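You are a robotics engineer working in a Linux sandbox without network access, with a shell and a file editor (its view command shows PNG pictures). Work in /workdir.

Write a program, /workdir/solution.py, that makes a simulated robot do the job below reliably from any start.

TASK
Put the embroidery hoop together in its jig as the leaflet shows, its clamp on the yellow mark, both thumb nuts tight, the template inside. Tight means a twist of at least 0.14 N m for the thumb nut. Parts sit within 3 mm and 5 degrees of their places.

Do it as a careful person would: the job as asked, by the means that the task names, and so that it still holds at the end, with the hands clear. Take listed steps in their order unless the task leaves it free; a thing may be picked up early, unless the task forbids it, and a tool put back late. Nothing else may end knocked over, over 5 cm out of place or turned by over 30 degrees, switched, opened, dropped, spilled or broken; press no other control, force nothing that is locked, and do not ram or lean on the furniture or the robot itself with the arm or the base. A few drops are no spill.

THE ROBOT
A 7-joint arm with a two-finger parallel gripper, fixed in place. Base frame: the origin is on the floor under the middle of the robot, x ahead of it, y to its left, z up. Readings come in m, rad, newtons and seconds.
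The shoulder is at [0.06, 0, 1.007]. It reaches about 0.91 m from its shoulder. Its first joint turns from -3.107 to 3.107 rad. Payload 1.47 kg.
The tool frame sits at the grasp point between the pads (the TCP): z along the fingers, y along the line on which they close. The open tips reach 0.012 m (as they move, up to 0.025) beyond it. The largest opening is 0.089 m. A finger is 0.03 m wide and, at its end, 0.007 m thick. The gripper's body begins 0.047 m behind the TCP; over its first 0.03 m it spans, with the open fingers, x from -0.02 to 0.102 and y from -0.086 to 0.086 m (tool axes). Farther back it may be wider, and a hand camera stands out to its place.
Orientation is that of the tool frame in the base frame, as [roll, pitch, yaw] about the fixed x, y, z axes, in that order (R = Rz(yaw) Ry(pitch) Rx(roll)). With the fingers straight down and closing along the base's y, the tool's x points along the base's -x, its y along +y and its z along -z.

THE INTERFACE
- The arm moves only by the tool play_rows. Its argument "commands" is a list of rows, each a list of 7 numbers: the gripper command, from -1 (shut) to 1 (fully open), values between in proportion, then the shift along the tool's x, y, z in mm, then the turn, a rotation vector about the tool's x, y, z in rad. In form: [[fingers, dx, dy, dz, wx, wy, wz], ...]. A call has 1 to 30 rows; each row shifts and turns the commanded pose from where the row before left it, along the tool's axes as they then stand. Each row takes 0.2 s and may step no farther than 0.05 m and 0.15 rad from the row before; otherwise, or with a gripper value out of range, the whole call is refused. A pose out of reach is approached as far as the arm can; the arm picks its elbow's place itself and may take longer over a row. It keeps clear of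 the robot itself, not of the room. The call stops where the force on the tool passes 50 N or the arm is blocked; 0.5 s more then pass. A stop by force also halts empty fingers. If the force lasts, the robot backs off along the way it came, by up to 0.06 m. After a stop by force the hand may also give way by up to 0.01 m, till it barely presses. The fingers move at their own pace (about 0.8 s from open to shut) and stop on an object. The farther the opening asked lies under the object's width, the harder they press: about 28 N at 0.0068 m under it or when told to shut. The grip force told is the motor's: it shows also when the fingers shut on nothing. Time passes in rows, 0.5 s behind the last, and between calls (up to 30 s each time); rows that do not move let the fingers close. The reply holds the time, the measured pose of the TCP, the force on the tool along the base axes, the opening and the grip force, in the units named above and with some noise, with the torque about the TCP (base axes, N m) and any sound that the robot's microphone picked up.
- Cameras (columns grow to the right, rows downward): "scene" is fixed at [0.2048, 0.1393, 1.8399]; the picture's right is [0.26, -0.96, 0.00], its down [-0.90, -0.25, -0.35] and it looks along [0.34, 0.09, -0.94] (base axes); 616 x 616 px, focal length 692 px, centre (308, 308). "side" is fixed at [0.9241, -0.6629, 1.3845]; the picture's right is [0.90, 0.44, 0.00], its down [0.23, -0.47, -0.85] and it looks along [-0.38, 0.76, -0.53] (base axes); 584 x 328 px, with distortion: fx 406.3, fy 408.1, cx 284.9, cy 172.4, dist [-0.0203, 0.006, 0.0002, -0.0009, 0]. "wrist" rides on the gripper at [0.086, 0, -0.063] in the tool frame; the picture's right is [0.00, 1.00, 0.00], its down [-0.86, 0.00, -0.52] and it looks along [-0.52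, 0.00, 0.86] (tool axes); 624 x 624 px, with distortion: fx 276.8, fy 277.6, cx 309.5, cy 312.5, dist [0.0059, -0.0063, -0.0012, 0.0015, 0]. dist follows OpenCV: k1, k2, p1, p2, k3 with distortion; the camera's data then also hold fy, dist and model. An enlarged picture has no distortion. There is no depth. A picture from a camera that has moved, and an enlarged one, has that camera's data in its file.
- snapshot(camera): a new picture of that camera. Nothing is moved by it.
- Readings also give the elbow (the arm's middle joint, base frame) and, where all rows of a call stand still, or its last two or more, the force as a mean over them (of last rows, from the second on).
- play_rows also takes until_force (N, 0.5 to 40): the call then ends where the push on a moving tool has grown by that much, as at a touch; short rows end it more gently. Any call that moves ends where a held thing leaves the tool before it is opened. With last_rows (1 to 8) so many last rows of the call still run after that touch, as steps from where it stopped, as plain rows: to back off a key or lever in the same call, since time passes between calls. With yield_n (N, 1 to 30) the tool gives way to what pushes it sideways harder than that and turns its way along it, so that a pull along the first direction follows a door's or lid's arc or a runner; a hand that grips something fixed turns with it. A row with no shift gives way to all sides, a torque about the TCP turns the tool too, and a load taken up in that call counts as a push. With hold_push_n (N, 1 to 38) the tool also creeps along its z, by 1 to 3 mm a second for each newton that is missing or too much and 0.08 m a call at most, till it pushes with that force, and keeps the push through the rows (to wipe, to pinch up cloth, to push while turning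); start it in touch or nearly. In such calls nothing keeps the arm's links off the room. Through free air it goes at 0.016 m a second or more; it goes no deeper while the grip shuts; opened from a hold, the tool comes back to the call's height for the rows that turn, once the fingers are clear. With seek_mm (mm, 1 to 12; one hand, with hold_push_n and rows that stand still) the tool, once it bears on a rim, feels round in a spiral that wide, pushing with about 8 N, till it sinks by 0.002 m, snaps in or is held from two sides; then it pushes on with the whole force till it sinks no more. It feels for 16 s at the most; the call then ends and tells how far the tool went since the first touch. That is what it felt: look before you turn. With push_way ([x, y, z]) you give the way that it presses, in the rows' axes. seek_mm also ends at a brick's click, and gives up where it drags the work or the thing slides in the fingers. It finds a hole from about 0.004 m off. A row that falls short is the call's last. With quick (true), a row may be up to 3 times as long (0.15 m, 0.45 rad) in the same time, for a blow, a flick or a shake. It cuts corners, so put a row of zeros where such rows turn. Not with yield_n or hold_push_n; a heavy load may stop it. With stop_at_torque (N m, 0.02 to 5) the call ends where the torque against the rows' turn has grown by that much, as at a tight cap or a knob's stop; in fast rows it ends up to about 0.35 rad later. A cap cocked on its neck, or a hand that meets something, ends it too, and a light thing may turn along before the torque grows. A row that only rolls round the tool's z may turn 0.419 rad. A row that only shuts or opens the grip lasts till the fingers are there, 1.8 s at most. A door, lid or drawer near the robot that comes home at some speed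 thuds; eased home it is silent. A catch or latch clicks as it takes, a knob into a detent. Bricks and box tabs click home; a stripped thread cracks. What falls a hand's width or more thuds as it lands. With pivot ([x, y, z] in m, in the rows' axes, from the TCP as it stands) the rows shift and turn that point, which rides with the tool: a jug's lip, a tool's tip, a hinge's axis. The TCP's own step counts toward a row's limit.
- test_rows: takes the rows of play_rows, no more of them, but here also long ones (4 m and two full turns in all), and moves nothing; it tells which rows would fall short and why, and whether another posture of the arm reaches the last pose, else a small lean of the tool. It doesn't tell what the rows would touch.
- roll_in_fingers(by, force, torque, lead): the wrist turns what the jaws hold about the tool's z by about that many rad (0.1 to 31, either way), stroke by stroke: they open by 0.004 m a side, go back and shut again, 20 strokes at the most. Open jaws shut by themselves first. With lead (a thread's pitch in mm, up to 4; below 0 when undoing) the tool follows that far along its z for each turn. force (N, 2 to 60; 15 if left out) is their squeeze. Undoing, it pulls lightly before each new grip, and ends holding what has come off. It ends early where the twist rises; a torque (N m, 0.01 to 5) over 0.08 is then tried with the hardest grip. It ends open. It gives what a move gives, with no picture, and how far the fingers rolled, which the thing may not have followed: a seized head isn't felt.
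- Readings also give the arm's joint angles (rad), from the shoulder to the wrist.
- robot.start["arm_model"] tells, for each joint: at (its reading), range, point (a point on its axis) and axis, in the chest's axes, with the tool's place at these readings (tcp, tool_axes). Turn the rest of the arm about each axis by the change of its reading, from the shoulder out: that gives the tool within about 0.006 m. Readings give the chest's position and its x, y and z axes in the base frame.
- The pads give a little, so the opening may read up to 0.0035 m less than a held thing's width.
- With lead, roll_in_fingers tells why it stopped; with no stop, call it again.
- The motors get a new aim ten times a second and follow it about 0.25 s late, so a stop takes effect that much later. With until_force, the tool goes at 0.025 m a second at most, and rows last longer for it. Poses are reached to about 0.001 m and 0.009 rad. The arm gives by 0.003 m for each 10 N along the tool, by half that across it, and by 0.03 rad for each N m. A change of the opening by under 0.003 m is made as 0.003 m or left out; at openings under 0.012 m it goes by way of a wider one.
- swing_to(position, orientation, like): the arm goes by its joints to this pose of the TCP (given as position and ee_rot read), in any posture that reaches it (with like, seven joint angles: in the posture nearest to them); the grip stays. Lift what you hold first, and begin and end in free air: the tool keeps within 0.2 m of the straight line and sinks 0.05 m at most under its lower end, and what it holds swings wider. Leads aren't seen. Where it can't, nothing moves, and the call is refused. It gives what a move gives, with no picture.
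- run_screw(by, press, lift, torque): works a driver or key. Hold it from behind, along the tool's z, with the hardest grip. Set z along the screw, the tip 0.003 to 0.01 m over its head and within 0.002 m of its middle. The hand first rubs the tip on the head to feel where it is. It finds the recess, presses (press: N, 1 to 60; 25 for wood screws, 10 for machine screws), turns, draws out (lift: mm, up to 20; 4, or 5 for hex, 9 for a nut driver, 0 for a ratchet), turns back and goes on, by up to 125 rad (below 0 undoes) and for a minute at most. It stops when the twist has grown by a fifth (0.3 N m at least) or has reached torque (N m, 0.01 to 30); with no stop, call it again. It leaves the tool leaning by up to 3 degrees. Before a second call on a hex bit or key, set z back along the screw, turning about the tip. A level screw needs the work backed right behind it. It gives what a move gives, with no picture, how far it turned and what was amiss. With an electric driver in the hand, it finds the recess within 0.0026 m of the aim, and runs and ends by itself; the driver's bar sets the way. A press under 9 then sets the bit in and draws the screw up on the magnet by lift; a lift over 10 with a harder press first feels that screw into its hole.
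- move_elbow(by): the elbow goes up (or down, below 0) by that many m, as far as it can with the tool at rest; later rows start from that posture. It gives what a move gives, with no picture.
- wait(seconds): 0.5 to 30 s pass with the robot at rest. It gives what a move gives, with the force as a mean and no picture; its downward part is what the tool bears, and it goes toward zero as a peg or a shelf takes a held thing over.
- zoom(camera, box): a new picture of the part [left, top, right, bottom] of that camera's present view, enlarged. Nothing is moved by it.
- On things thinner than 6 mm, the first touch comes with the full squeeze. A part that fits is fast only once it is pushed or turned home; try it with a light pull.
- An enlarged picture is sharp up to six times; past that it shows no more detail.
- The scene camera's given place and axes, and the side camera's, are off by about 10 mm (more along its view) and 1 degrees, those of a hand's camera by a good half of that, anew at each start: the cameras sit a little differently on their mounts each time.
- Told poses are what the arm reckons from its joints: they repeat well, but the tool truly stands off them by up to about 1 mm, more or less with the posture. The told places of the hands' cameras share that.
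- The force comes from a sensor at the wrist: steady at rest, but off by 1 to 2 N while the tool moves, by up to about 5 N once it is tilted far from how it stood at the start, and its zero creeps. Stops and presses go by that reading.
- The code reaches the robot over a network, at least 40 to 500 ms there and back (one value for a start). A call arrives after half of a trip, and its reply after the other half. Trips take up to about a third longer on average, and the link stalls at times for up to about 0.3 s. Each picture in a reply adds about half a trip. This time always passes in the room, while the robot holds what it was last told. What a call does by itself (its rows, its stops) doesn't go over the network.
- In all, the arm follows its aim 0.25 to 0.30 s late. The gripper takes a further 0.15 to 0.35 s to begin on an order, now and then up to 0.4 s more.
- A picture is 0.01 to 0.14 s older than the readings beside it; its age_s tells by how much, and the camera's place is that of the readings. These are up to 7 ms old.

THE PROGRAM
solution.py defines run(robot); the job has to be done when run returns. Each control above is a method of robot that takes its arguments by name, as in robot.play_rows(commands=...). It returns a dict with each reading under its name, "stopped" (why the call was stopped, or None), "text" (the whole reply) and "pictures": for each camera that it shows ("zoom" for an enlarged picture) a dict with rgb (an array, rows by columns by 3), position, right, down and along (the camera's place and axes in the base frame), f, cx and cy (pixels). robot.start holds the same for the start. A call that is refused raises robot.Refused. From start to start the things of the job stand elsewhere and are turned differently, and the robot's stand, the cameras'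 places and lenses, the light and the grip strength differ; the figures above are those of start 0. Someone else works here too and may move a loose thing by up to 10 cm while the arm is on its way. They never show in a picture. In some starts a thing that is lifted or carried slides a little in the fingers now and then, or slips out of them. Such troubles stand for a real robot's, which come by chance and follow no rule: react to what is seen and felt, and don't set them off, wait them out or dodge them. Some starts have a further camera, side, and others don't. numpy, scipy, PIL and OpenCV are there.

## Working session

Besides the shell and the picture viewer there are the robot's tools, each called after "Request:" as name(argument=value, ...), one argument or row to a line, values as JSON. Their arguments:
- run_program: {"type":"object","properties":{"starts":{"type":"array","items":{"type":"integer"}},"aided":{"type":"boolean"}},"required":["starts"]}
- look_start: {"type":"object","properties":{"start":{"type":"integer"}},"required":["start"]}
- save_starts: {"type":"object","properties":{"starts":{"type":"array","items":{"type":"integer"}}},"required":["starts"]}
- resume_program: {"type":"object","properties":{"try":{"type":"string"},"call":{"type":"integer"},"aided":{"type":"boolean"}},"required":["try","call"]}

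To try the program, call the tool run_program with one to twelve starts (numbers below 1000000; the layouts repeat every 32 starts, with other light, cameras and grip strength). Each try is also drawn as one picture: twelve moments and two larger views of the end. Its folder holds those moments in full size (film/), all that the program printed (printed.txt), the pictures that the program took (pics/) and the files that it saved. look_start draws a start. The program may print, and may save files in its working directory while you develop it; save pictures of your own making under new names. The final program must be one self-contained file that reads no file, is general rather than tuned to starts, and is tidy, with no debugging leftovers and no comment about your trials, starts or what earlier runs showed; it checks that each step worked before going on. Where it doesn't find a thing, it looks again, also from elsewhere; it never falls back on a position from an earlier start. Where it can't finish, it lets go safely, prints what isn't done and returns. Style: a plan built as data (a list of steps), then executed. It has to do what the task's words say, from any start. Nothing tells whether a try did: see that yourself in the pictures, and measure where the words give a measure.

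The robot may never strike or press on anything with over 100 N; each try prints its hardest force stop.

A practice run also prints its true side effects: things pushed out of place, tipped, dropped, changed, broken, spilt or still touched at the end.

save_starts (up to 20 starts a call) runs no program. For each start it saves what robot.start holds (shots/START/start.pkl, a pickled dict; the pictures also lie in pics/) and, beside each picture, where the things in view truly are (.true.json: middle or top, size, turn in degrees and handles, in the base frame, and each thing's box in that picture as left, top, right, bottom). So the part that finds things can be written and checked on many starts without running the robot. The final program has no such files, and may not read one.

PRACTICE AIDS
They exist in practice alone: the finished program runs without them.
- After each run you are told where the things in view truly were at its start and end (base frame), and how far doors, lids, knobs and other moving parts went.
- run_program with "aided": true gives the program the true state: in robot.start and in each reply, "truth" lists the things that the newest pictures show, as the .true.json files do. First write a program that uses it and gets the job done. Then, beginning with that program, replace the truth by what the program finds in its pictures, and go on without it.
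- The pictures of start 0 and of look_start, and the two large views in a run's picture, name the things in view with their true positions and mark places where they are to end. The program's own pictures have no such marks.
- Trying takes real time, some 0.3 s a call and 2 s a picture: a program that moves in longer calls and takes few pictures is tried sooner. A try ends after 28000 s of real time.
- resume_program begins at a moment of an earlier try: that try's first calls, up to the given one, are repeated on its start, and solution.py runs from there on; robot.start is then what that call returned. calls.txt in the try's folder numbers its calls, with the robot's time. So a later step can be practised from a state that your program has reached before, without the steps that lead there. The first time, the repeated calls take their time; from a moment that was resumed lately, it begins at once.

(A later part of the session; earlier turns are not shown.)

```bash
            if 'yaw' in x and not any(y['name']==x['name'] and y.get('centre')==x.get('centre') for y in T): T.append(x)
    arms=[x for x in T if x['name']=='hoop arm']; yaw=np.radians(arms[0]['yaw'])
    return shift(*np.mean([a['centre'][:2] for a in arms],0),.762)@spin(yaw)@shift(-.235,.170),T
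EOF
cat > dev/t1.py <<'EOF'
exec(open('/workdir/dev/lib.py').read())
for s in range(16):
    d=pickle.load(open(f'/workdir/shots/{s}/start.pkl','rb')); J,_=truth(s); o=[]
    for cam,p in d['pictures'].items():
        t=time.time()
        v=View(p,camera_pose(p),*((reading_pose(d),d['width']) if cam=='wrist' else ()))
        T,q=spot_jig(v,.762)
        o.append(f"{cam} q{q:.2f} "+(str(((inv(J)@T)[:3,3]/MM).round(0))+' %.1f'%np.degrees(heading(inv(J)@T)) if T is not None else '-')+' %.1fs'%(time.time()-t))
    print(s,' | '.join(o))
from ld import load
L=load('004_start7'); d=pickle.load(open('/workdir/shots/7/start.pkl','rb'))
class R: start=d
a=Arm(R); vs=[];ss=[]
for i in (1,2,4,6,7):
    a.reply=L[i]['last']; v=a.wrist_view(L[i]['pic']); T,q=spot_jig(v,.762); print(i,q,None if T is None else T[:3,3])
    if q>.5: vs.append(v); ss.append(T)
J,m=first_mount(vs,ss,a.mount); print(J[:3,3],np.degrees(heading(J)),m[:3,3]/MM,np.degrees(rotvec(inv(a.mount)@m)))
for v in vs: v.camera=v.tool@m
J,m=refine_mount(vs,J,m); print(J[:3,3],np.degrees(heading(J)),m[:3,3]/MM,np.degrees(rotvec(inv(a.mount)@m)),[round(match([v],JIG,J),2) for v in vs])
k=a.kinematics; t=time.time(); print(k.solve(reading_pose(L[4]['last'])),L[4]['last']['joint angles'],time.time()-t)
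print(k.forward(np.array(L[38]['last']['joint angles']))[0][:3,3],L[38]['last']['position'])
a.mount=m; ims=[]
for l in [load('005_start7')[i] for i in (0,4,6)]:
    a.reply=l['last']; v=a.wrist_view(l['pic'])
    uu,vv=np.meshgrid(np.arange(624),np.arange(624)); P=apply(v.camera,np.c_[(uu.ravel()-v.centre[0])/v.f,(vv.ravel()-v.centre[1])/v.f,np.ones(uu.size)]*.3)
    h=hidden(P,v.eye,v.hand).reshape(624,624); im=v.rgb[...,::-1].copy(); im[h]=im[h]*.7+[0,0,70]; ims.append(im)
sheet(ims,3,'/workdir/dev/s1.png',size=(450,450))
EOF
python3 dev/t1.py
```

```text
0 scene q0.85 [  5.   2. -13.] -1.0 0.9s | wrist q0.83 [ 3.  3. -9.] -0.3 1.1s | side q0.87 [ -7.  -4. -14.] 0.4 0.9s
1 scene q0.00 - 0.0s | wrist q0.88 [ -3.  12. -10.] 0.2 1.1s | side q0.70 [ 1. -7.  3.] 0.0 0.9s
2 scene q0.81 [ 0.  4. 18.] -0.2 0.9s | wrist q0.83 [ 7. -3. -9.] -0.4 1.1s | side q0.80 [ 10.  -3. -15.] -0.0 0.9s
3 scene q0.84 [ 4. 35. -6.] 0.5 0.9s | wrist q0.93 [-5.  7. -3.] 0.1 1.1s | side q0.84 [12. 12. 10.] -0.0 0.9s
4 scene q0.79 [ 16.  -8. -14.] -0.3 0.9s | wrist q0.87 [10.  0. -8.] -0.3 1.1s | side q0.77 [ 4.  2. 16.] -0.4 0.9s
5 scene q0.88 [-26.  14.  -1.] 0.2 1.0s | wrist q0.73 [  6.  -0. -10.] -0.4 1.1s | side q0.86 [-9. 19. 16.] -0.2 0.9s
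6 scene q0.78 [-16.  -4.   2.] 1.4 1.0s | wrist q0.88 [-1. 13.  5.] -0.4 1.2s | side q0.78 [  8.   4. -12.] 0.4 1.0s
7 scene q0.85 [30. 22.  1.] -0.1 0.9s | wrist q0.82 [  2.  -0. -11.] -0.5 1.1s | side q0.88 [  8.  -7. -16.] -0.4 0.9s
8 scene q0.86 [  6.   5. -32.] 0.2 0.9s | wrist q0.86 [ 5.  3. -5.] 0.6 1.1s | side q0.87 [  0.  -7. -13.] -0.6 0.9s
9 scene q0.88 [24.  6. -5.] -0.9 0.9s | wrist q0.82 [-3. -4. -5.] -0.0 1.0s | side q0.71 [-18. -10. -11.] 0.5 0.8s
10 scene q0.84 [ 7.  1. -2.] 0.7 0.8s | wrist q0.91 [-1. -7.  4.] 0.0 0.8s | side q0.87 [  2.   7. -12.] 0.3 0.8s
11 scene q0.77 [-13.  19. -12.] 1.5 0.8s | wrist q0.89 [-2. -7.  7.] 0.3 1.0s | side q0.76 [ 6. 12.  4.] -0.7 0.8s
12 scene q0.70 [  9. -19. -27.] 1.0 0.8s | wrist q0.89 [-1.  2. -1.] 0.3 1.6s | side q0.84 [ -7.   2. -10.] -0.1 0.9s
13 scene q0.80 [ 13. -17.  -6.] -0.3 0.9s | wrist q0.84 [-1.  3. -4.] -0.7 1.1s | side q0.79 [ 1. -2. -7.] 0.2 0.9s
14 scene q0.65 [-18.   4.   3.] 0.3 0.9s | wrist q0.83 [-15.  -5.  -8.] 0.7 1.1s | side q0.76 [ 12.   6. -16.] -0.7 1.0s
15 scene q0.80 [14. -3. -4.] 0.6 0.9s | wrist q0.00 - 0.2s | side q0.73 [ -2. -11. -10.] 0.4 1.0s
1 0.8964212536811829 [0.5078 0.3535 0.7517]
2 0.8797468543052673 [0.5058 0.3462 0.7516]
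4 0.8974649906158447 [0.5065 0.3504 0.7508]
6 0.9095490574836731 [0.5064 0.3508 0.7509]
7 0.9035785794258118 [0.5056 0.3506 0.7507]
[0.5058 0.35   0.7614] -45.114879562894956 [ 86.2753   0.703  -72.7168] [ 0.116   0.0925 -0.2042]
[0.5058 0.35   0.7621] -44.94022023666558 [ 86.0364   0.3942 -73.493 ] [ 0.1704  0.1848 -0.364 ] [0.9, 0.89, 0.85, 0.89, 0.9]
[0.6256 0.294  0.     1.775  0.003  1.0695 1.4091] [0.288, 0.316, 0.382, 1.772, -0.131, 1.077, 1.501] 0.0009329319000244141
[0.7646 0.0563 0.8254] [0.7646, 0.0566, 0.8252]
```

View /workdir/dev/s1.png

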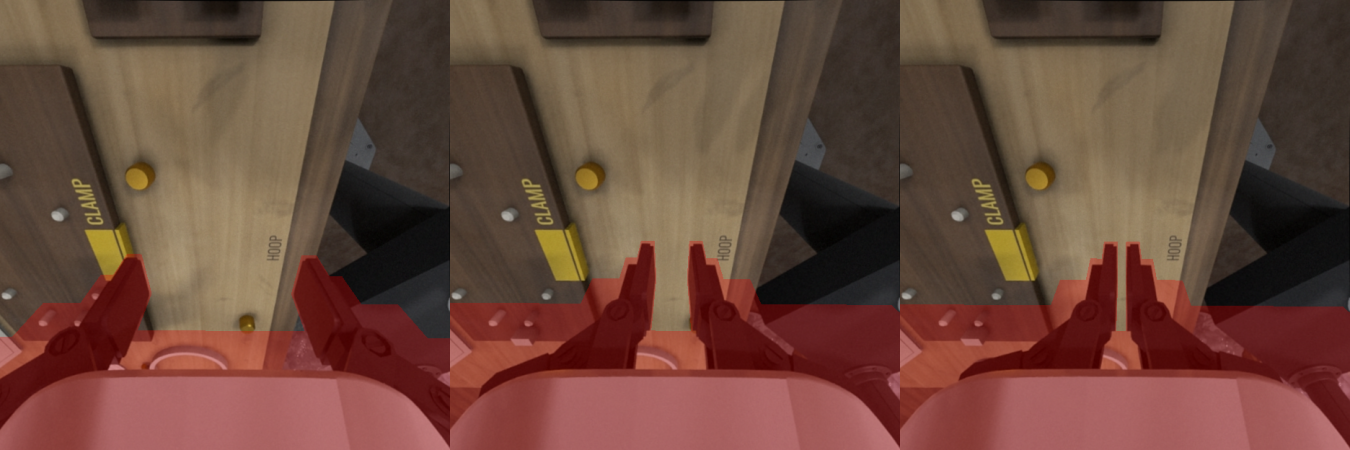

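```bash
cd /workdir; ls; ls runs; wc -l src/*.py dev/*.py; cat src/a_geom.py src/b_solids.py
```

```text
dev
pics
runs
shots
solution.py
src
start0
001_start0
003_start0
004_start7
005_start7
   70 src/a_geom.py
  171 src/b_solids.py
  160 src/c_parts.py
  296 src/d_vision.py
  196 src/e_arm.py
   43 dev/base.py
   28 dev/e1.py
   41 dev/e2.py
   40 dev/e3.py
   15 dev/f1.py
    8 dev/f1b.py
   45 dev/f2.py
   17 dev/f3.py
   13 dev/f4.py
   36 dev/f5.py
   28 dev/f6.py
    9 dev/ld.py
   17 dev/lib.py
   90 dev/shape.py
   11 dev/sheet.py
   27 dev/t1.py
 1361 total
import itertools

import cv2
import numpy as np
from scipy import ndimage
from scipy.optimize import least_squares
from scipy.spatial.transform import Rotation

MM = 0.001
UP = np.array([0.0, 0.0, 1.0])


# ---------------------------------------------------------------- poses (4 x 4)

def pose(position=(0, 0, 0), turn=(0, 0, 0)):
    """A pose from a position and a rotation vector or matrix."""
    T = np.eye(4)
    turn = np.asarray(turn, float)
    T[:3, :3] = turn if turn.ndim == 2 else Rotation.from_rotvec(turn).as_matrix()
    T[:3, 3] = position
    return T


def shift(x=0.0, y=0.0, z=0.0):
    return pose((x, y, z))


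def spin(angle):
    return pose(turn=(0, 0, angle))


def inv(T):
    return pose(-T[:3, :3].T @ T[:3, 3], T[:3, :3].T)


def apply(T, points):
    return np.asarray(points, float) @ T[:3, :3].T + T[:3, 3]


def rotvec(T):
    return Rotation.from_matrix(T[:3, :3]).as_rotvec()


def heading(T):
    return float(np.arctan2(T[1, 0], T[0, 0]))


def tilt(T):
    return float(np.arccos(np.clip(T[2, 2], -1, 1)))


def level(T):
    return shift(*T[:3, 3]) @ spin(heading(T))


def wrap(angle):
    return (angle + np.pi) % (2 * np.pi) - np.pi


def norm(v):
    return float(np.linalg.norm(v))


def unit(v):
    return v / np.maximum(np.linalg.norm(v, axis=-1, keepdims=True), 1e-12)


def apart(A, B):
    """Distance and angle between two poses."""
    return norm(A[:3, 3] - B[:3, 3]), norm(rotvec(inv(A) @ B))


# ---------------------------------------------------------------- solids
# A solid gives its edges as seen from an eye (points, tangents, whether they lie
# on its outline, whether they face the eye) and tells which lines of sight it cuts.

SKIN = 0.2 * MM


def slab(origin, way, low, high):
    way = np.where(np.abs(way) < 1e-12, 1e-12, way)
    a, b = (low - origin) / way, (high - origin) / way
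    return np.minimum(a, b), np.maximum(a, b)


class Box:
    def __init__(self, x, y, z, pitch=3.0, drawn=True):
        self.low, self.high = np.sort(np.array([x, y, z], float) * MM, axis=1).T
        self.drawn = drawn
        points, tangents, first, second = [], [], [], []
        axes = np.eye(3)
        for k in range(3):
            i, j = (k + 1) % 3, (k + 2) % 3
            length = self.high[k] - self.low[k]
            n = int(round(length / (pitch * MM))) if drawn else 0
            for si, sj, step in itertools.product((-1, 1), (-1, 1), range(n)):
                p = np.empty(3)
                p[k] = self.low[k] + length * (step + 0.5) / n
                p[i] = self.high[i] if si > 0 else self.low[i]
                p[j] = self.high[j] if sj > 0 else self.low[j]
                points.append(p)
                tangents.append(axes[k])
                first.append(si * axes[i])
                second.append(sj * axes[j])
        self.rims = [np.reshape(v, (-1, 3)) for v in (points, tangents, first, second)]

    def edges(self, eye):
        return facing(*self.rims, eye)

    def cuts(self, points, eye):
        near, far = slab(points, eye - points, self.low + SKIN, self.high - SKIN)
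        return np.maximum(near.max(1), 0) < np.minimum(far.min(1), 1)

    def gap(self, points):
        out = np.maximum(self.low - points, points - self.high)
        return np.linalg.norm(np.maximum(out, 0), axis=1) + np.minimum(out.max(1), 0)


class Lathe:
    """A turned solid about a vertical axis; its profile of (radius, height) runs
    outward along the bottom, up the outside and back in along the top."""

    def __init__(self, x, y, profile, count=24, drawn=True):
        self.axis = np.array([x, y, 0.0]) * MM
        self.profile = np.array(profile, float) * MM
        self.drawn = drawn
        along = unit(np.roll(self.profile, -1, axis=0) - self.profile)
        self.normals = np.c_[along[:, 1], -along[:, 0]]
        self.bore = self.profile[:, 0].min()
        angles = (np.arange(count) + 0.5) * 2 * np.pi / count
        out = np.c_[np.cos(angles), np.sin(angles), np.zeros(count)]
        rims = [(self.axis + r * out + z * UP, np.cross(UP, out),
                 self.normals[k - 1, 0] * out + self.normals[k - 1, 1] * UP,
                 self.normals[k, 0] * out + self.normals[k, 1] * UP)
                for k, (r, z) in enumerate(self.profile) if r > 0]
        self.rims = [np.concatenate(v) for v in zip(*rims)]
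        self.walls = [(self.profile[k], self.profile[k + 1], self.normals[k])
                      for k in range(len(self.profile) - 1) if self.normals[k, 0] > 0.1]

    def edges(self, eye):
        found = [facing(*self.rims, eye)]
        to = eye - self.axis
        for (r0, z0), (r1, z1), (nr, nz) in self.walls:
            c = (r0 - nz * (to[2] - z0) / nr) / max(np.hypot(to[0], to[1]), 1e-9)
            n = int((z1 - z0) / (2.1 * MM))
            for side in (-1, 1) if n else ():
                a = np.arctan2(to[1], to[0]) + side * np.arccos(np.clip(c, -1, 1))
                out = np.array([np.cos(a), np.sin(a), 0.0])
                line = (r1 - r0) * out + (z1 - z0) * UP
                points = self.axis + r0 * out + z0 * UP + np.outer((np.arange(n) + 0.5) / n, line)
                found.append((points, np.tile(unit(line), (n, 1)), np.ones(n, bool), np.full(n, abs(c) < 1)))
        return [np.concatenate(v) for v in zip(*found)]

    def cuts(self, points, eye):
        o, d = points - self.axis, eye - points
        hit = np.zeros(len(points), bool)
        for (r0, z0), (r1, z1), _ in self.walls:
            near, far = slab(o[:, 2], d[:, 2], z0 + SKIN / 2, z1 - SKIN / 2)
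            near, far = np.maximum(near, 0), np.minimum(far, 1)
            closest = -(o[:, :2] * d[:, :2]).sum(1) / np.maximum((d[:, :2] ** 2).sum(1), 1e-12)
            inside = beyond_bore = False
            for t in (near, far, np.clip(closest, near, far)):
                p = o + t[:, None] * d
                r = np.hypot(p[:, 0], p[:, 1])
                inside = inside | (r < r0 + (r1 - r0) * (p[:, 2] - z0) / (z1 - z0) - SKIN)
                beyond_bore = beyond_bore | (r > self.bore + SKIN) | (self.bore == 0)
            hit |= (near < far) & inside & beyond_bore
        return hit

    def gap(self, points):
        o = points - self.axis
        r = np.hypot(o[:, 0], o[:, 1])
        radial = r - self.profile[:, 0].max()
        if self.bore > 0:
            radial = np.maximum(radial, self.bore - r)
        out = np.c_[radial, np.maximum(self.profile[:, 1].min() - o[:, 2], o[:, 2] - self.profile[:, 1].max())]
        return np.linalg.norm(np.maximum(out, 0), axis=1) + np.minimum(out.max(1), 0)


class Trace:
    """A line through the given points (mm) that shows as an edge, on a face with the given normal."""
    drawn = True

    def __init__(self, corners, pitch=2.0, face=UP):
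        corners = np.array(corners, float) * MM
        pieces = []
        for a, b in zip(corners[:-1], corners[1:]):
            n = max(1, int(round(norm(b - a) / (pitch * MM))))
            pieces.append((a + np.outer((np.arange(n) + 0.5) / n, b - a), np.tile(unit(b - a), (n, 1))))
        self.points, self.tangents = (np.concatenate(v) for v in zip(*pieces))
        self.face = np.array(face, float)

    def edges(self, eye):
        return self.points, self.tangents, np.ones(len(self.points), bool), (eye - self.points) @ self.face > 0

    def cuts(self, points, eye):
        return np.zeros(len(points), bool)

    def gap(self, points):
        return np.full(len(points), np.inf)


def facing(points, tangents, first, second, eye):
    to = eye - points
    a, b = (first * to).sum(1) > 0, (second * to).sum(1) > 0
    return points, tangents, a ^ b, a | b


def peg(x, y, z0, z1, radius, chamfer, inset, **how):
    return Lathe(x, y, [(0, z0), (radius, z0), (radius, z1 - chamfer), (radius - inset, z1), (0, z1)], **how)


def circle(x, y, z, radius, count=16, **how):
    angles = np.linspace(0, 2 * np.pi, count + 1)
    reach = radius / np.cos(np.pi / count)
    return Trace(np.c_[x + reach * np.cos(angles), y + reach * np.sin(angles), np.full(count + 1, z)], pitch=99, **how)


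def rectangle(x, y, z, **how):
    return Trace([(x[i], y[j], z) for i, j in ((0, 0), (1, 0), (1, 1), (0, 1), (0, 0))], **how)


def gaps(points, bodies):
    """How far each point lies from the nearest of the bodies."""
    least = np.full(len(points), np.inf)
    for solids, T in bodies:
        local = apply(inv(T), points)
        for solid in solids:
            least = np.minimum(least, solid.gap(local))
    return least


def hidden(points, eye, bodies):
    """Which of the points (base frame) the bodies, pairs of solids and a pose, hide from the eye."""
    hit = np.zeros(len(points), bool)
    for solids, T in bodies:
        back = inv(T)
        local, local_eye = apply(back, points), apply(back, eye)
        for solid in solids:
            hit |= solid.cuts(local, local_eye)
    return hit
```

```bash
cd /workdir; cat src/c_parts.py src/e_arm.py
```

```text
# ---------------------------------------------------------------- the hand (tool frame)

FULL_OPENING = 0.0888
FINGER_HALF = 15.5 * MM


def tip_reach(opening):
    """How far the finger tips stand beyond the TCP."""
    return float(np.interp(opening, [0, 0.008, 0.022, 0.045, 0.067, 0.089],
                           [0.0240, 0.0244, 0.0250, 0.0231, 0.0192, 0.0120]))


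def hand_solids(opening):
    """What the hand hides from its camera."""
    tip, half = tip_reach(opening) / MM, opening / 2 / MM
    solids = [Box((-40, 38), (-50, 50), (-110, -44), drawn=False)]
    for s in (1, -1):
        solids += [Box((-16, 16), (s * (half - 0.6), s * (half + 8)), (tip - 60, tip + 0.6), drawn=False),
                   Box((-16, 16), (s * half, s * (half + 14)), (tip - 60, tip - 15), drawn=False),
                   Box((-19, 21), (s * (half + 1), s * (half + 24)), (-90, tip - 35), drawn=False),
                   Box((-19, 21), (s * (half + 1), s * 85), (-90, tip - 48), drawn=False)]
    return solids


def pad_outlines(opening):
    """The lower and the far edge of both pads of the wide open hand."""
    half = opening / 2 / MM
    return [Trace(line, pitch=0.7, face=(0, -s, 0)) for s in (1, -1)
            for line in ([(-11.5, s * half, 10.5), (11.5, s * half, 10.5)],
                         [(-14.3, s * half, 7.5), (-14.3, s * half, -20)])]


def finger_points(opening):
    tip, half = tip_reach(opening), opening / 2
    rows = [(0, 0), (0, 0.0035), (0, 0.007), (0.009, 0), (0.009, 0.007), (0.017, 0.013), (0.035, 0.02)]
    return np.array([(x, s * (half + out), tip - back) for x in np.linspace(-FINGER_HALF, FINGER_HALF, 7)
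                     for s in (1, -1) for back, out in rows])


BODY_POINTS = np.array([(x, y, z) for z in (-0.047, -0.08) for x in (-0.04, 0.0, 0.04) for y in (-0.086, 0, 0.086)]
                       + [(x, y, z) for z in (-0.047, -0.08) for x in (0.075, 0.105) for y in (-0.03, 0.03)]
                       + [(0.08 * np.cos(a), 0.08 * np.sin(a), z) for z in (-0.14, -0.2, -0.26)
                          for a in np.arange(8) * np.pi / 4])


# ---------------------------------------------------------------- the parts (sizes in mm)
# The jig's frame lies in the middle of its top, x along it and the yellow mark at -y.
# A part's frame lies in its underside.

BOARD_Z = -16 * MM
TABLE_Z = -22 * MM
EAR_TOP = 17.2
ARM_THICKNESS = 2.5
STUD_X = 74.0
STUD_TOP = 29.0
NUT_HEIGHT = 15.2
CORNERS = list(itertools.product((1, -1), (1, -1)))

JIG = ([Box((-160, 160), (-95, 95), (-16, 0), drawn=False),
        Box((-34, 34), (-99, -95), (-13.5, 0), drawn=False),
        rectangle((-34, 34), (-93.1, -66), 0.1, pitch=3)]
       + [Box((s * 122.2, s * 137.8), (-11.8, 11.8), (0, EAR_TOP)) for s in (1, -1)]
       + [peg(s * 52.6, t * 52.6, 0, 9.35, 5, 2.35, 1.93, count=12) for s, t in CORNERS]
       + [peg(s * 92, t * 21.9, 0, 17.35, 5, 2.35, 1.93, count=12) for s, t in CORNERS])
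BOARD = [Box((-360, 360), (-268, 332), (-22, -16), drawn=False), Box((-900, 900), (-310, 500), (-60, -22), drawn=False)]
LEAFLET = [Box((-215, 215), (130 + 0.35 * h, 330), (h - 16, h + 14), drawn=False) for h in range(0, 270, 30)]
BESIDE_BOARD = [Box((-900, -405), (-310, 500), (-22, 85), drawn=False), Box((540, 900), (-310, 500), (-22, 250), drawn=False)]


def pinch(x, y, tip_z, closing, width, lean=0.0):
    """The tool's pose that takes a part at (x, y), closing along the given heading and
    leaning about that line, with the lowest corner of the tips at tip_z (all in mm)."""
    along = np.array([np.cos(closing), np.sin(closing), 0.0])
    axes = pose(turn=np.c_[np.cross(along, -UP), along, -UP]) @ pose(turn=(0, lean, 0))
    middle = np.array([x, y, tip_z]) * MM + UP * (FINGER_HALF - 0.001) * abs(np.sin(lean))
    return shift(*middle) @ axes @ shift(z=-tip_reach(width * MM))


class Grasp:
    def __init__(self, x, y, tip_z, closing, width, lean=0.0, cost=0.0, play=11.0):
        self.pose = pinch(x, y, tip_z, closing, width, lean)
        self.width = width * MM
        self.opening = (width + play) * MM
        self.lean = lean
        self.cost = cost + 4 * abs(lean)


def wall_grasps(radius, width, tip_z, angles, lean=0.0, cost=lambda a: 0.0):
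    """Grasps across a ring's wall; a leaning finger is slid along so that it bears about the chosen point."""
    slide = -np.sin(lean) * 9.0
    return [Grasp(radius * np.cos(a) - s * slide * np.sin(a), radius * np.sin(a) + s * slide * np.cos(a),
                  tip_z, a + (s < 0) * np.pi, width, lean, cost(a), play=13.0)
            for a in np.radians(angles) for s in (1, -1)]


def round_grasps(tip_z, width):
    return [Grasp(0, 0, tip_z, a, width, play=14.0) for a in np.radians(np.arange(0, 360, 15))]


class Part:
    """period: the turn after which it looks the same (0 if round); face: the height of its
    broad top (mm); colour: the name of its colour; extent: its x and y range and height (mm)."""

    def __init__(self, name, solids, period, face, colour, extent, grasps):
        self.name, self.solids, self.period = name, solids, period
        self.face, self.colour, self.grasps = face * MM, colour, grasps
        x, y, height = extent
        self.height = height * MM
        self.corners = np.array(list(itertools.product(x, y, (0, height)))) * MM
        self.middle = self.corners.mean(0)
        self.radius = max(np.abs(x).max(), np.abs(y).max()) * MM
        eye = np.array([0.0, 0.0, 1.0])
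        self.points = np.concatenate([s.edges(eye)[0] for s in solids if s.drawn])[::3]


OUTER = Part(
    "outer ring",
    [Lathe(0, 0, [(60.35, 0), (68.5, 0), (68.5, 10), (61.3, 10), (60.35, 8.9)], count=90)]
    + [Box((s * 2.15, s * 13.85), (-82.5, -66), (0, 10), pitch=1.5) for s in (1, -1)]
    + [Box((-26, 26), (-80, -72), (1, 9), drawn=False)],
    period=2 * np.pi, face=10, colour="pale", extent=((-69, 69), (-83, 69), 10),
    grasps=wall_grasps(63.6, 9.5, 1.5, [-20, -10, 0, 10, 20, 70, 80, 90, 100, 110, 160, 170, 180, 190, 200],
                       cost=lambda a: 0.6 * np.sin(a) ** 2))

INNER = Part(
    "inner ring",
    [Lathe(0, 0, [(52.9, 0), (58.85, 0), (60, 1.4), (60, EAR_TOP), (52.9, EAR_TOP)], count=90)]
    + [solid for s in (1, -1) for solid in (
        Box((s * 57, s * 99.8), (-15.8, 15.8), (11.6, EAR_TOP), pitch=2),
        peg(s * STUD_X, 0, EAR_TOP, STUD_TOP, 2.5, 1.2, 0.9, count=12),
        peg(s * 92, 0, EAR_TOP, 23, 2.5, 2.4, 1.0, count=12))],
    period=np.pi, face=EAR_TOP, colour="green", extent=((-100, 100), (-60, 60), STUD_TOP),
    grasps=wall_grasps(55.5, 8.5, 5.0, range(-140, -39, 10), cost=lambda a: 0.5 * np.cos(a) ** 2))

ARM = Part(
    "hoop arm",
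    [Box((-8.5, 79.5), (-16, 16), (0, ARM_THICKNESS), drawn=False),
     Box((76.5, 79.5), (-16, 16), (0, 15.7), drawn=False),
     Trace([(76, 16, ARM_THICKNESS), (-8.5, 16, ARM_THICKNESS), (-8.5, -16, ARM_THICKNESS), (76, -16, ARM_THICKNESS)], pitch=1.5),
     rectangle((76.6, 79.5), (-16, 16), 15.7),
     circle(0, 0, ARM_THICKNESS, 3.0, 24), circle(18, 0, ARM_THICKNESS, 3.0, 24)],
    period=2 * np.pi, face=ARM_THICKNESS, colour="pale", extent=((-8.5, 79.5), (-16, 16), 16),
    grasps=[Grasp(42, 0, -5.0 - 7 * abs(lean), s * np.pi / 2, 32, lean, cost=1.0 * (s < 0), play=10.0)
            for s in (1, -1) for lean in (0, 0.1, -0.1, 0.2, -0.2, 0.3, -0.3)]
    + [Grasp(78, 0, 4.0, closing, 3, lean, cost=6.0, play=14.0)
       for closing in (0, np.pi) for lean in (0, 0.15, -0.15, 0.3, -0.3)])

NUT = Part(
    "thumb nut", [peg(0, 0, 0, NUT_HEIGHT, 11, 3.1, 1.9, count=48)],
    period=0, face=NUT_HEIGHT - 3, colour="brass", extent=((-11, 11), (-11, 11), NUT_HEIGHT),
    grasps=round_grasps(4.8, 22))

TEMPLATE = Part(
    "template",
    [Lathe(0, 0, [(0, 0), (52, 0), (52, 2.4), (0, 2.4)], drawn=False), circle(0, 0, 2.4, 52, 96),
     peg(0, 0, 2.4, 28.2, 8, 1.0, 1.0)],
    period=0, face=2.4, colour="pale", extent=((-52, 52), (-52, 52), 28.2),
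    grasps=round_grasps(8.0, 16))


# ---------------------------------------------------------------- moving

class Trouble(Exception):
    """A step didn't go as it should."""


class Dropped(Trouble):
    """The part left the fingers."""


def reading_pose(reply):
    return pose(reply["position"], Rotation.from_euler("xyz", reply["ee_rot"]).as_matrix())


def between(A, B, share, turn=0.0):
    """A pose on the way from A to B that makes the given turn about the vertical."""
    rest = rotvec(inv(A) @ spin(-turn) @ B)
    axes = spin(turn * share) @ A @ pose(turn=rest * share)
    return pose(A[:3, 3] + share * (B[:3, 3] - A[:3, 3]), axes[:3, :3])


def downward(position, direction, lean=0.0):
    """The tool pointing down with its x (the camera's side) along a heading; a positive lean tips it toward its x."""
    return shift(*position) @ spin(direction) @ pose(turn=(np.pi, 0, 0)) @ pose(turn=(0, lean, 0))


class Kinematics:
    """Tells whether, and with which joint angles, the arm reaches a pose with its elbow up."""

    def __init__(self, start):
        model = start["arm_model"]
        chest = pose(start["chest position"], np.array(start["chest axes"], float).T)
        self.at, self.range = np.array(model["at"]), np.array(model["range"])
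        self.points = apply(chest, model["point"])
        self.axes = unit(np.array(model["axis"]) @ chest[:3, :3].T)
        self.tool = chest @ pose(model["tcp"], Rotation.from_matrix(np.array(model["tool_axes"]).T).as_matrix())
        self.shoulder = self.points[1]

    def forward(self, q):
        T, axes, points = np.eye(4), np.empty((7, 3)), np.empty((7, 3))
        for k, turn in enumerate(Rotation.from_rotvec(self.axes * (q - self.at)[:, None]).as_matrix()):
            axes[k], points[k] = T[:3, :3] @ self.axes[k], apply(T, self.points[k])
            T = T @ pose(self.points[k] - turn @ self.points[k], turn)
        T = T @ self.tool
        return T, np.r_[np.cross(axes, T[:3, 3] - points).T, axes.T]

    def bearing(self, T):
        return float(np.arctan2(*(T[:3, 3] - self.shoulder)[1::-1]))

    def roll(self, T):
        """About the last joint's angle: zero with the camera on the far side."""
        return wrap(self.bearing(T) - heading(T))

    def solve(self, goal, spare=0.6):
        """Joint angles for a pose, or None; spare is the least angle of the elbow joint."""
        q = np.array([self.bearing(goal), 0.5, 0.0, 1.6, 0.0, 1.0, self.roll(goal)])
        free = [0, 1, 3, 4, 5, 6]
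        for _ in range(25):
            T, J = self.forward(q)
            error = np.r_[goal[:3, 3] - T[:3, 3], rotvec(goal @ inv(T))]
            if np.abs(error).max() < 2e-4:
                q[6] = wrap(q[6])
                return q if (np.abs(q - self.range.mean(1)) < np.ptp(self.range) / 2).all() and q[3] >= spare else None
            J = J[:, free]
            step = np.linalg.solve(J.T @ J + 1e-5 * np.eye(6), J.T @ error)
            q[free] += step * min(1.0, 0.5 / np.abs(step).max())
            q[3] = max(q[3], spare - 0.05)
        return None

    def within_reach(self, T):
        """The pose, drawn toward the shoulder as far as needed."""
        inward = unit((self.shoulder - T[:3, 3]) * [1, 1, 0])
        for distance in np.r_[0, 0.003 * 1.5 ** np.arange(12)]:
            drawn = shift(*inward * distance) @ T
            if self.solve(drawn) is not None:
                return drawn
        return T


class Arm:
    """The robot's controls, with the commanded pose kept track of."""

    def __init__(self, robot):
        self.robot, self.reply = robot, robot.start
        self.kinematics = Kinematics(robot.start)
        self.aim = self.pose
        self.fingers = 1.0
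        self.holding = False
        self.told_mount = inv(self.pose) @ camera_pose(robot.start["pictures"]["wrist"])
        self.mount = self.told_mount
        self.lens = robot.start["pictures"]["wrist"]

    @property
    def pose(self):
        return reading_pose(self.reply)

    @property
    def opening(self):
        return self.reply["width"]

    def call(self, control, **arguments):
        try:
            self.reply = getattr(self.robot, control)(**arguments)
        except self.robot.Refused as refusal:
            raise Trouble(f"{control} was refused: {refusal}") from refusal
        return self.reply["stopped"]

    def play(self, poses, **options):
        """Goes through the poses, a row each. Returns why it stopped early, or None."""
        for first in range(0, len(poses), 30):
            batch = poses[first:first + 30]
            steps = [inv(a) @ b for a, b in zip([self.aim] + batch, batch)]
            rows = [[self.fingers, *(s[:3, 3] / MM).tolist(), *rotvec(s).tolist()] for s in steps]
            stopped = self.call("play_rows", commands=rows, **options)
            start, self.aim = self.aim, batch[-1]
            if stopped:
                way = unit(self.aim[:3, 3] - start[:3, 3])
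                straight = apart(start, self.aim)[1] < 0.005
                on_line = pose(start[:3, 3] + way * (way @ (self.pose[:3, 3] - start[:3, 3])), start[:3, :3])
                self.aim = on_line if straight and apart(on_line, self.pose)[0] < 2 * MM else self.pose
                if self.holding and ("left" in stopped or "slipped" in stopped):
                    raise Dropped(stopped)
                return stopped
        return None

    def line(self, goal, turn=0.0, step=0.03, swivel=0.14):
        """Poses that lead to the goal, starting and ending gently."""
        distance = norm(goal[:3, 3] - self.aim[:3, 3])
        angle = abs(turn) + apart(spin(turn) @ self.aim, goal)[1]
        n = max(1, int(np.ceil(max(distance / step, angle / swivel))))
        speeds = np.r_[0.4, np.ones(n), 0.4] if n > 1 else np.ones(1)
        return [between(self.aim, goal, share, turn) for share in np.cumsum(speeds) / speeds.sum()]

    def move(self, goal, turn=0.0, step=0.03):
        stopped = self.play(self.line(goal, turn, step))
        if stopped:
            raise Trouble(stopped)

    def feel(self, goal, force, step=0.004):
        """Moves toward the goal until it meets something. Tells whether it did."""
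        return self.play(self.line(goal, step=step), until_force=force) is not None

    def settle(self, goal, point=(0, 0, 0), tolerance=0.45 * MM):
        """Moves to the goal and corrects until a point of the tool is there by the readings."""
        self.move(goal, step=0.012)
        for _ in range(4):
            error = apply(goal, point) - apply(self.pose, point)
            turn = rotvec(goal @ inv(self.pose))
            if norm(error[:2]) < tolerance and abs(error[2]) < 2 * tolerance and norm(turn) < 0.008:
                break
            self.move(nudged(self.aim, 0.7 * np.r_[error, turn * (norm(turn) > 0.004)], apply(self.aim, point)))
            self.aim = goal

    def swing(self, goal):
        """Goes by the joints to a pose, with the elbow up."""
        q = self.kinematics.solve(goal)
        stopped = self.call("swing_to", position=goal[:3, 3].tolist(), like=q.tolist(),
                            orientation=Rotation.from_matrix(goal[:3, :3]).as_euler("xyz").tolist())
        self.aim = self.pose if stopped else goal
        if stopped:
            raise Trouble(stopped)

    def open_to(self, opening):
        self.holding = False
        self.fingers = float(np.clip((opening - 0.0447) / 0.0441, -1, 1))
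        self.play([self.aim])
        if abs(self.opening - opening) > 0.003:
            self.play([self.aim] * 3)

    def shut(self):
        self.fingers = -1.0
        self.play([self.aim])
        self.play([self.aim] * 2)

    def wrist_view(self, picture):
        tool = pose(self.pose[:3, 3], (camera_pose(picture) @ inv(self.told_mount))[:3, :3])
        return View(picture, tool @ self.mount, tool, self.opening)

    def rest(self):
        self.call("wait", seconds=0.5)

    def snapshot(self):
        return self.wrist_view(self.robot.snapshot(camera="wrist")["pictures"]["wrist"])

    def zoom(self, points, margin=0.006):
        """An enlarged wrist picture of the points."""
        local = apply(inv(self.pose @ self.mount), points)
        depth = np.maximum(local[:, 2:], 0.02)
        size = self.lens["rgb"].shape[0]
        pixels = np.clip(local[:, :2] / depth * self.lens["f"] + [self.lens["cx"], self.lens["cy"]], 0, [size, 0.85 * size])
        half = np.clip(np.ptp(pixels, axis=0).max() / 2 + margin * self.lens["f"] / np.median(depth), size / 12, size / 2 - 1)
        middle = np.clip((pixels.min(0) + pixels.max(0)) / 2, half, size - half)
        box = [int(v) for v in (*(middle - half), *(middle + half))]
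        return self.wrist_view(self.robot.zoom(camera="wrist", box=box)["pictures"]["zoom"])
```

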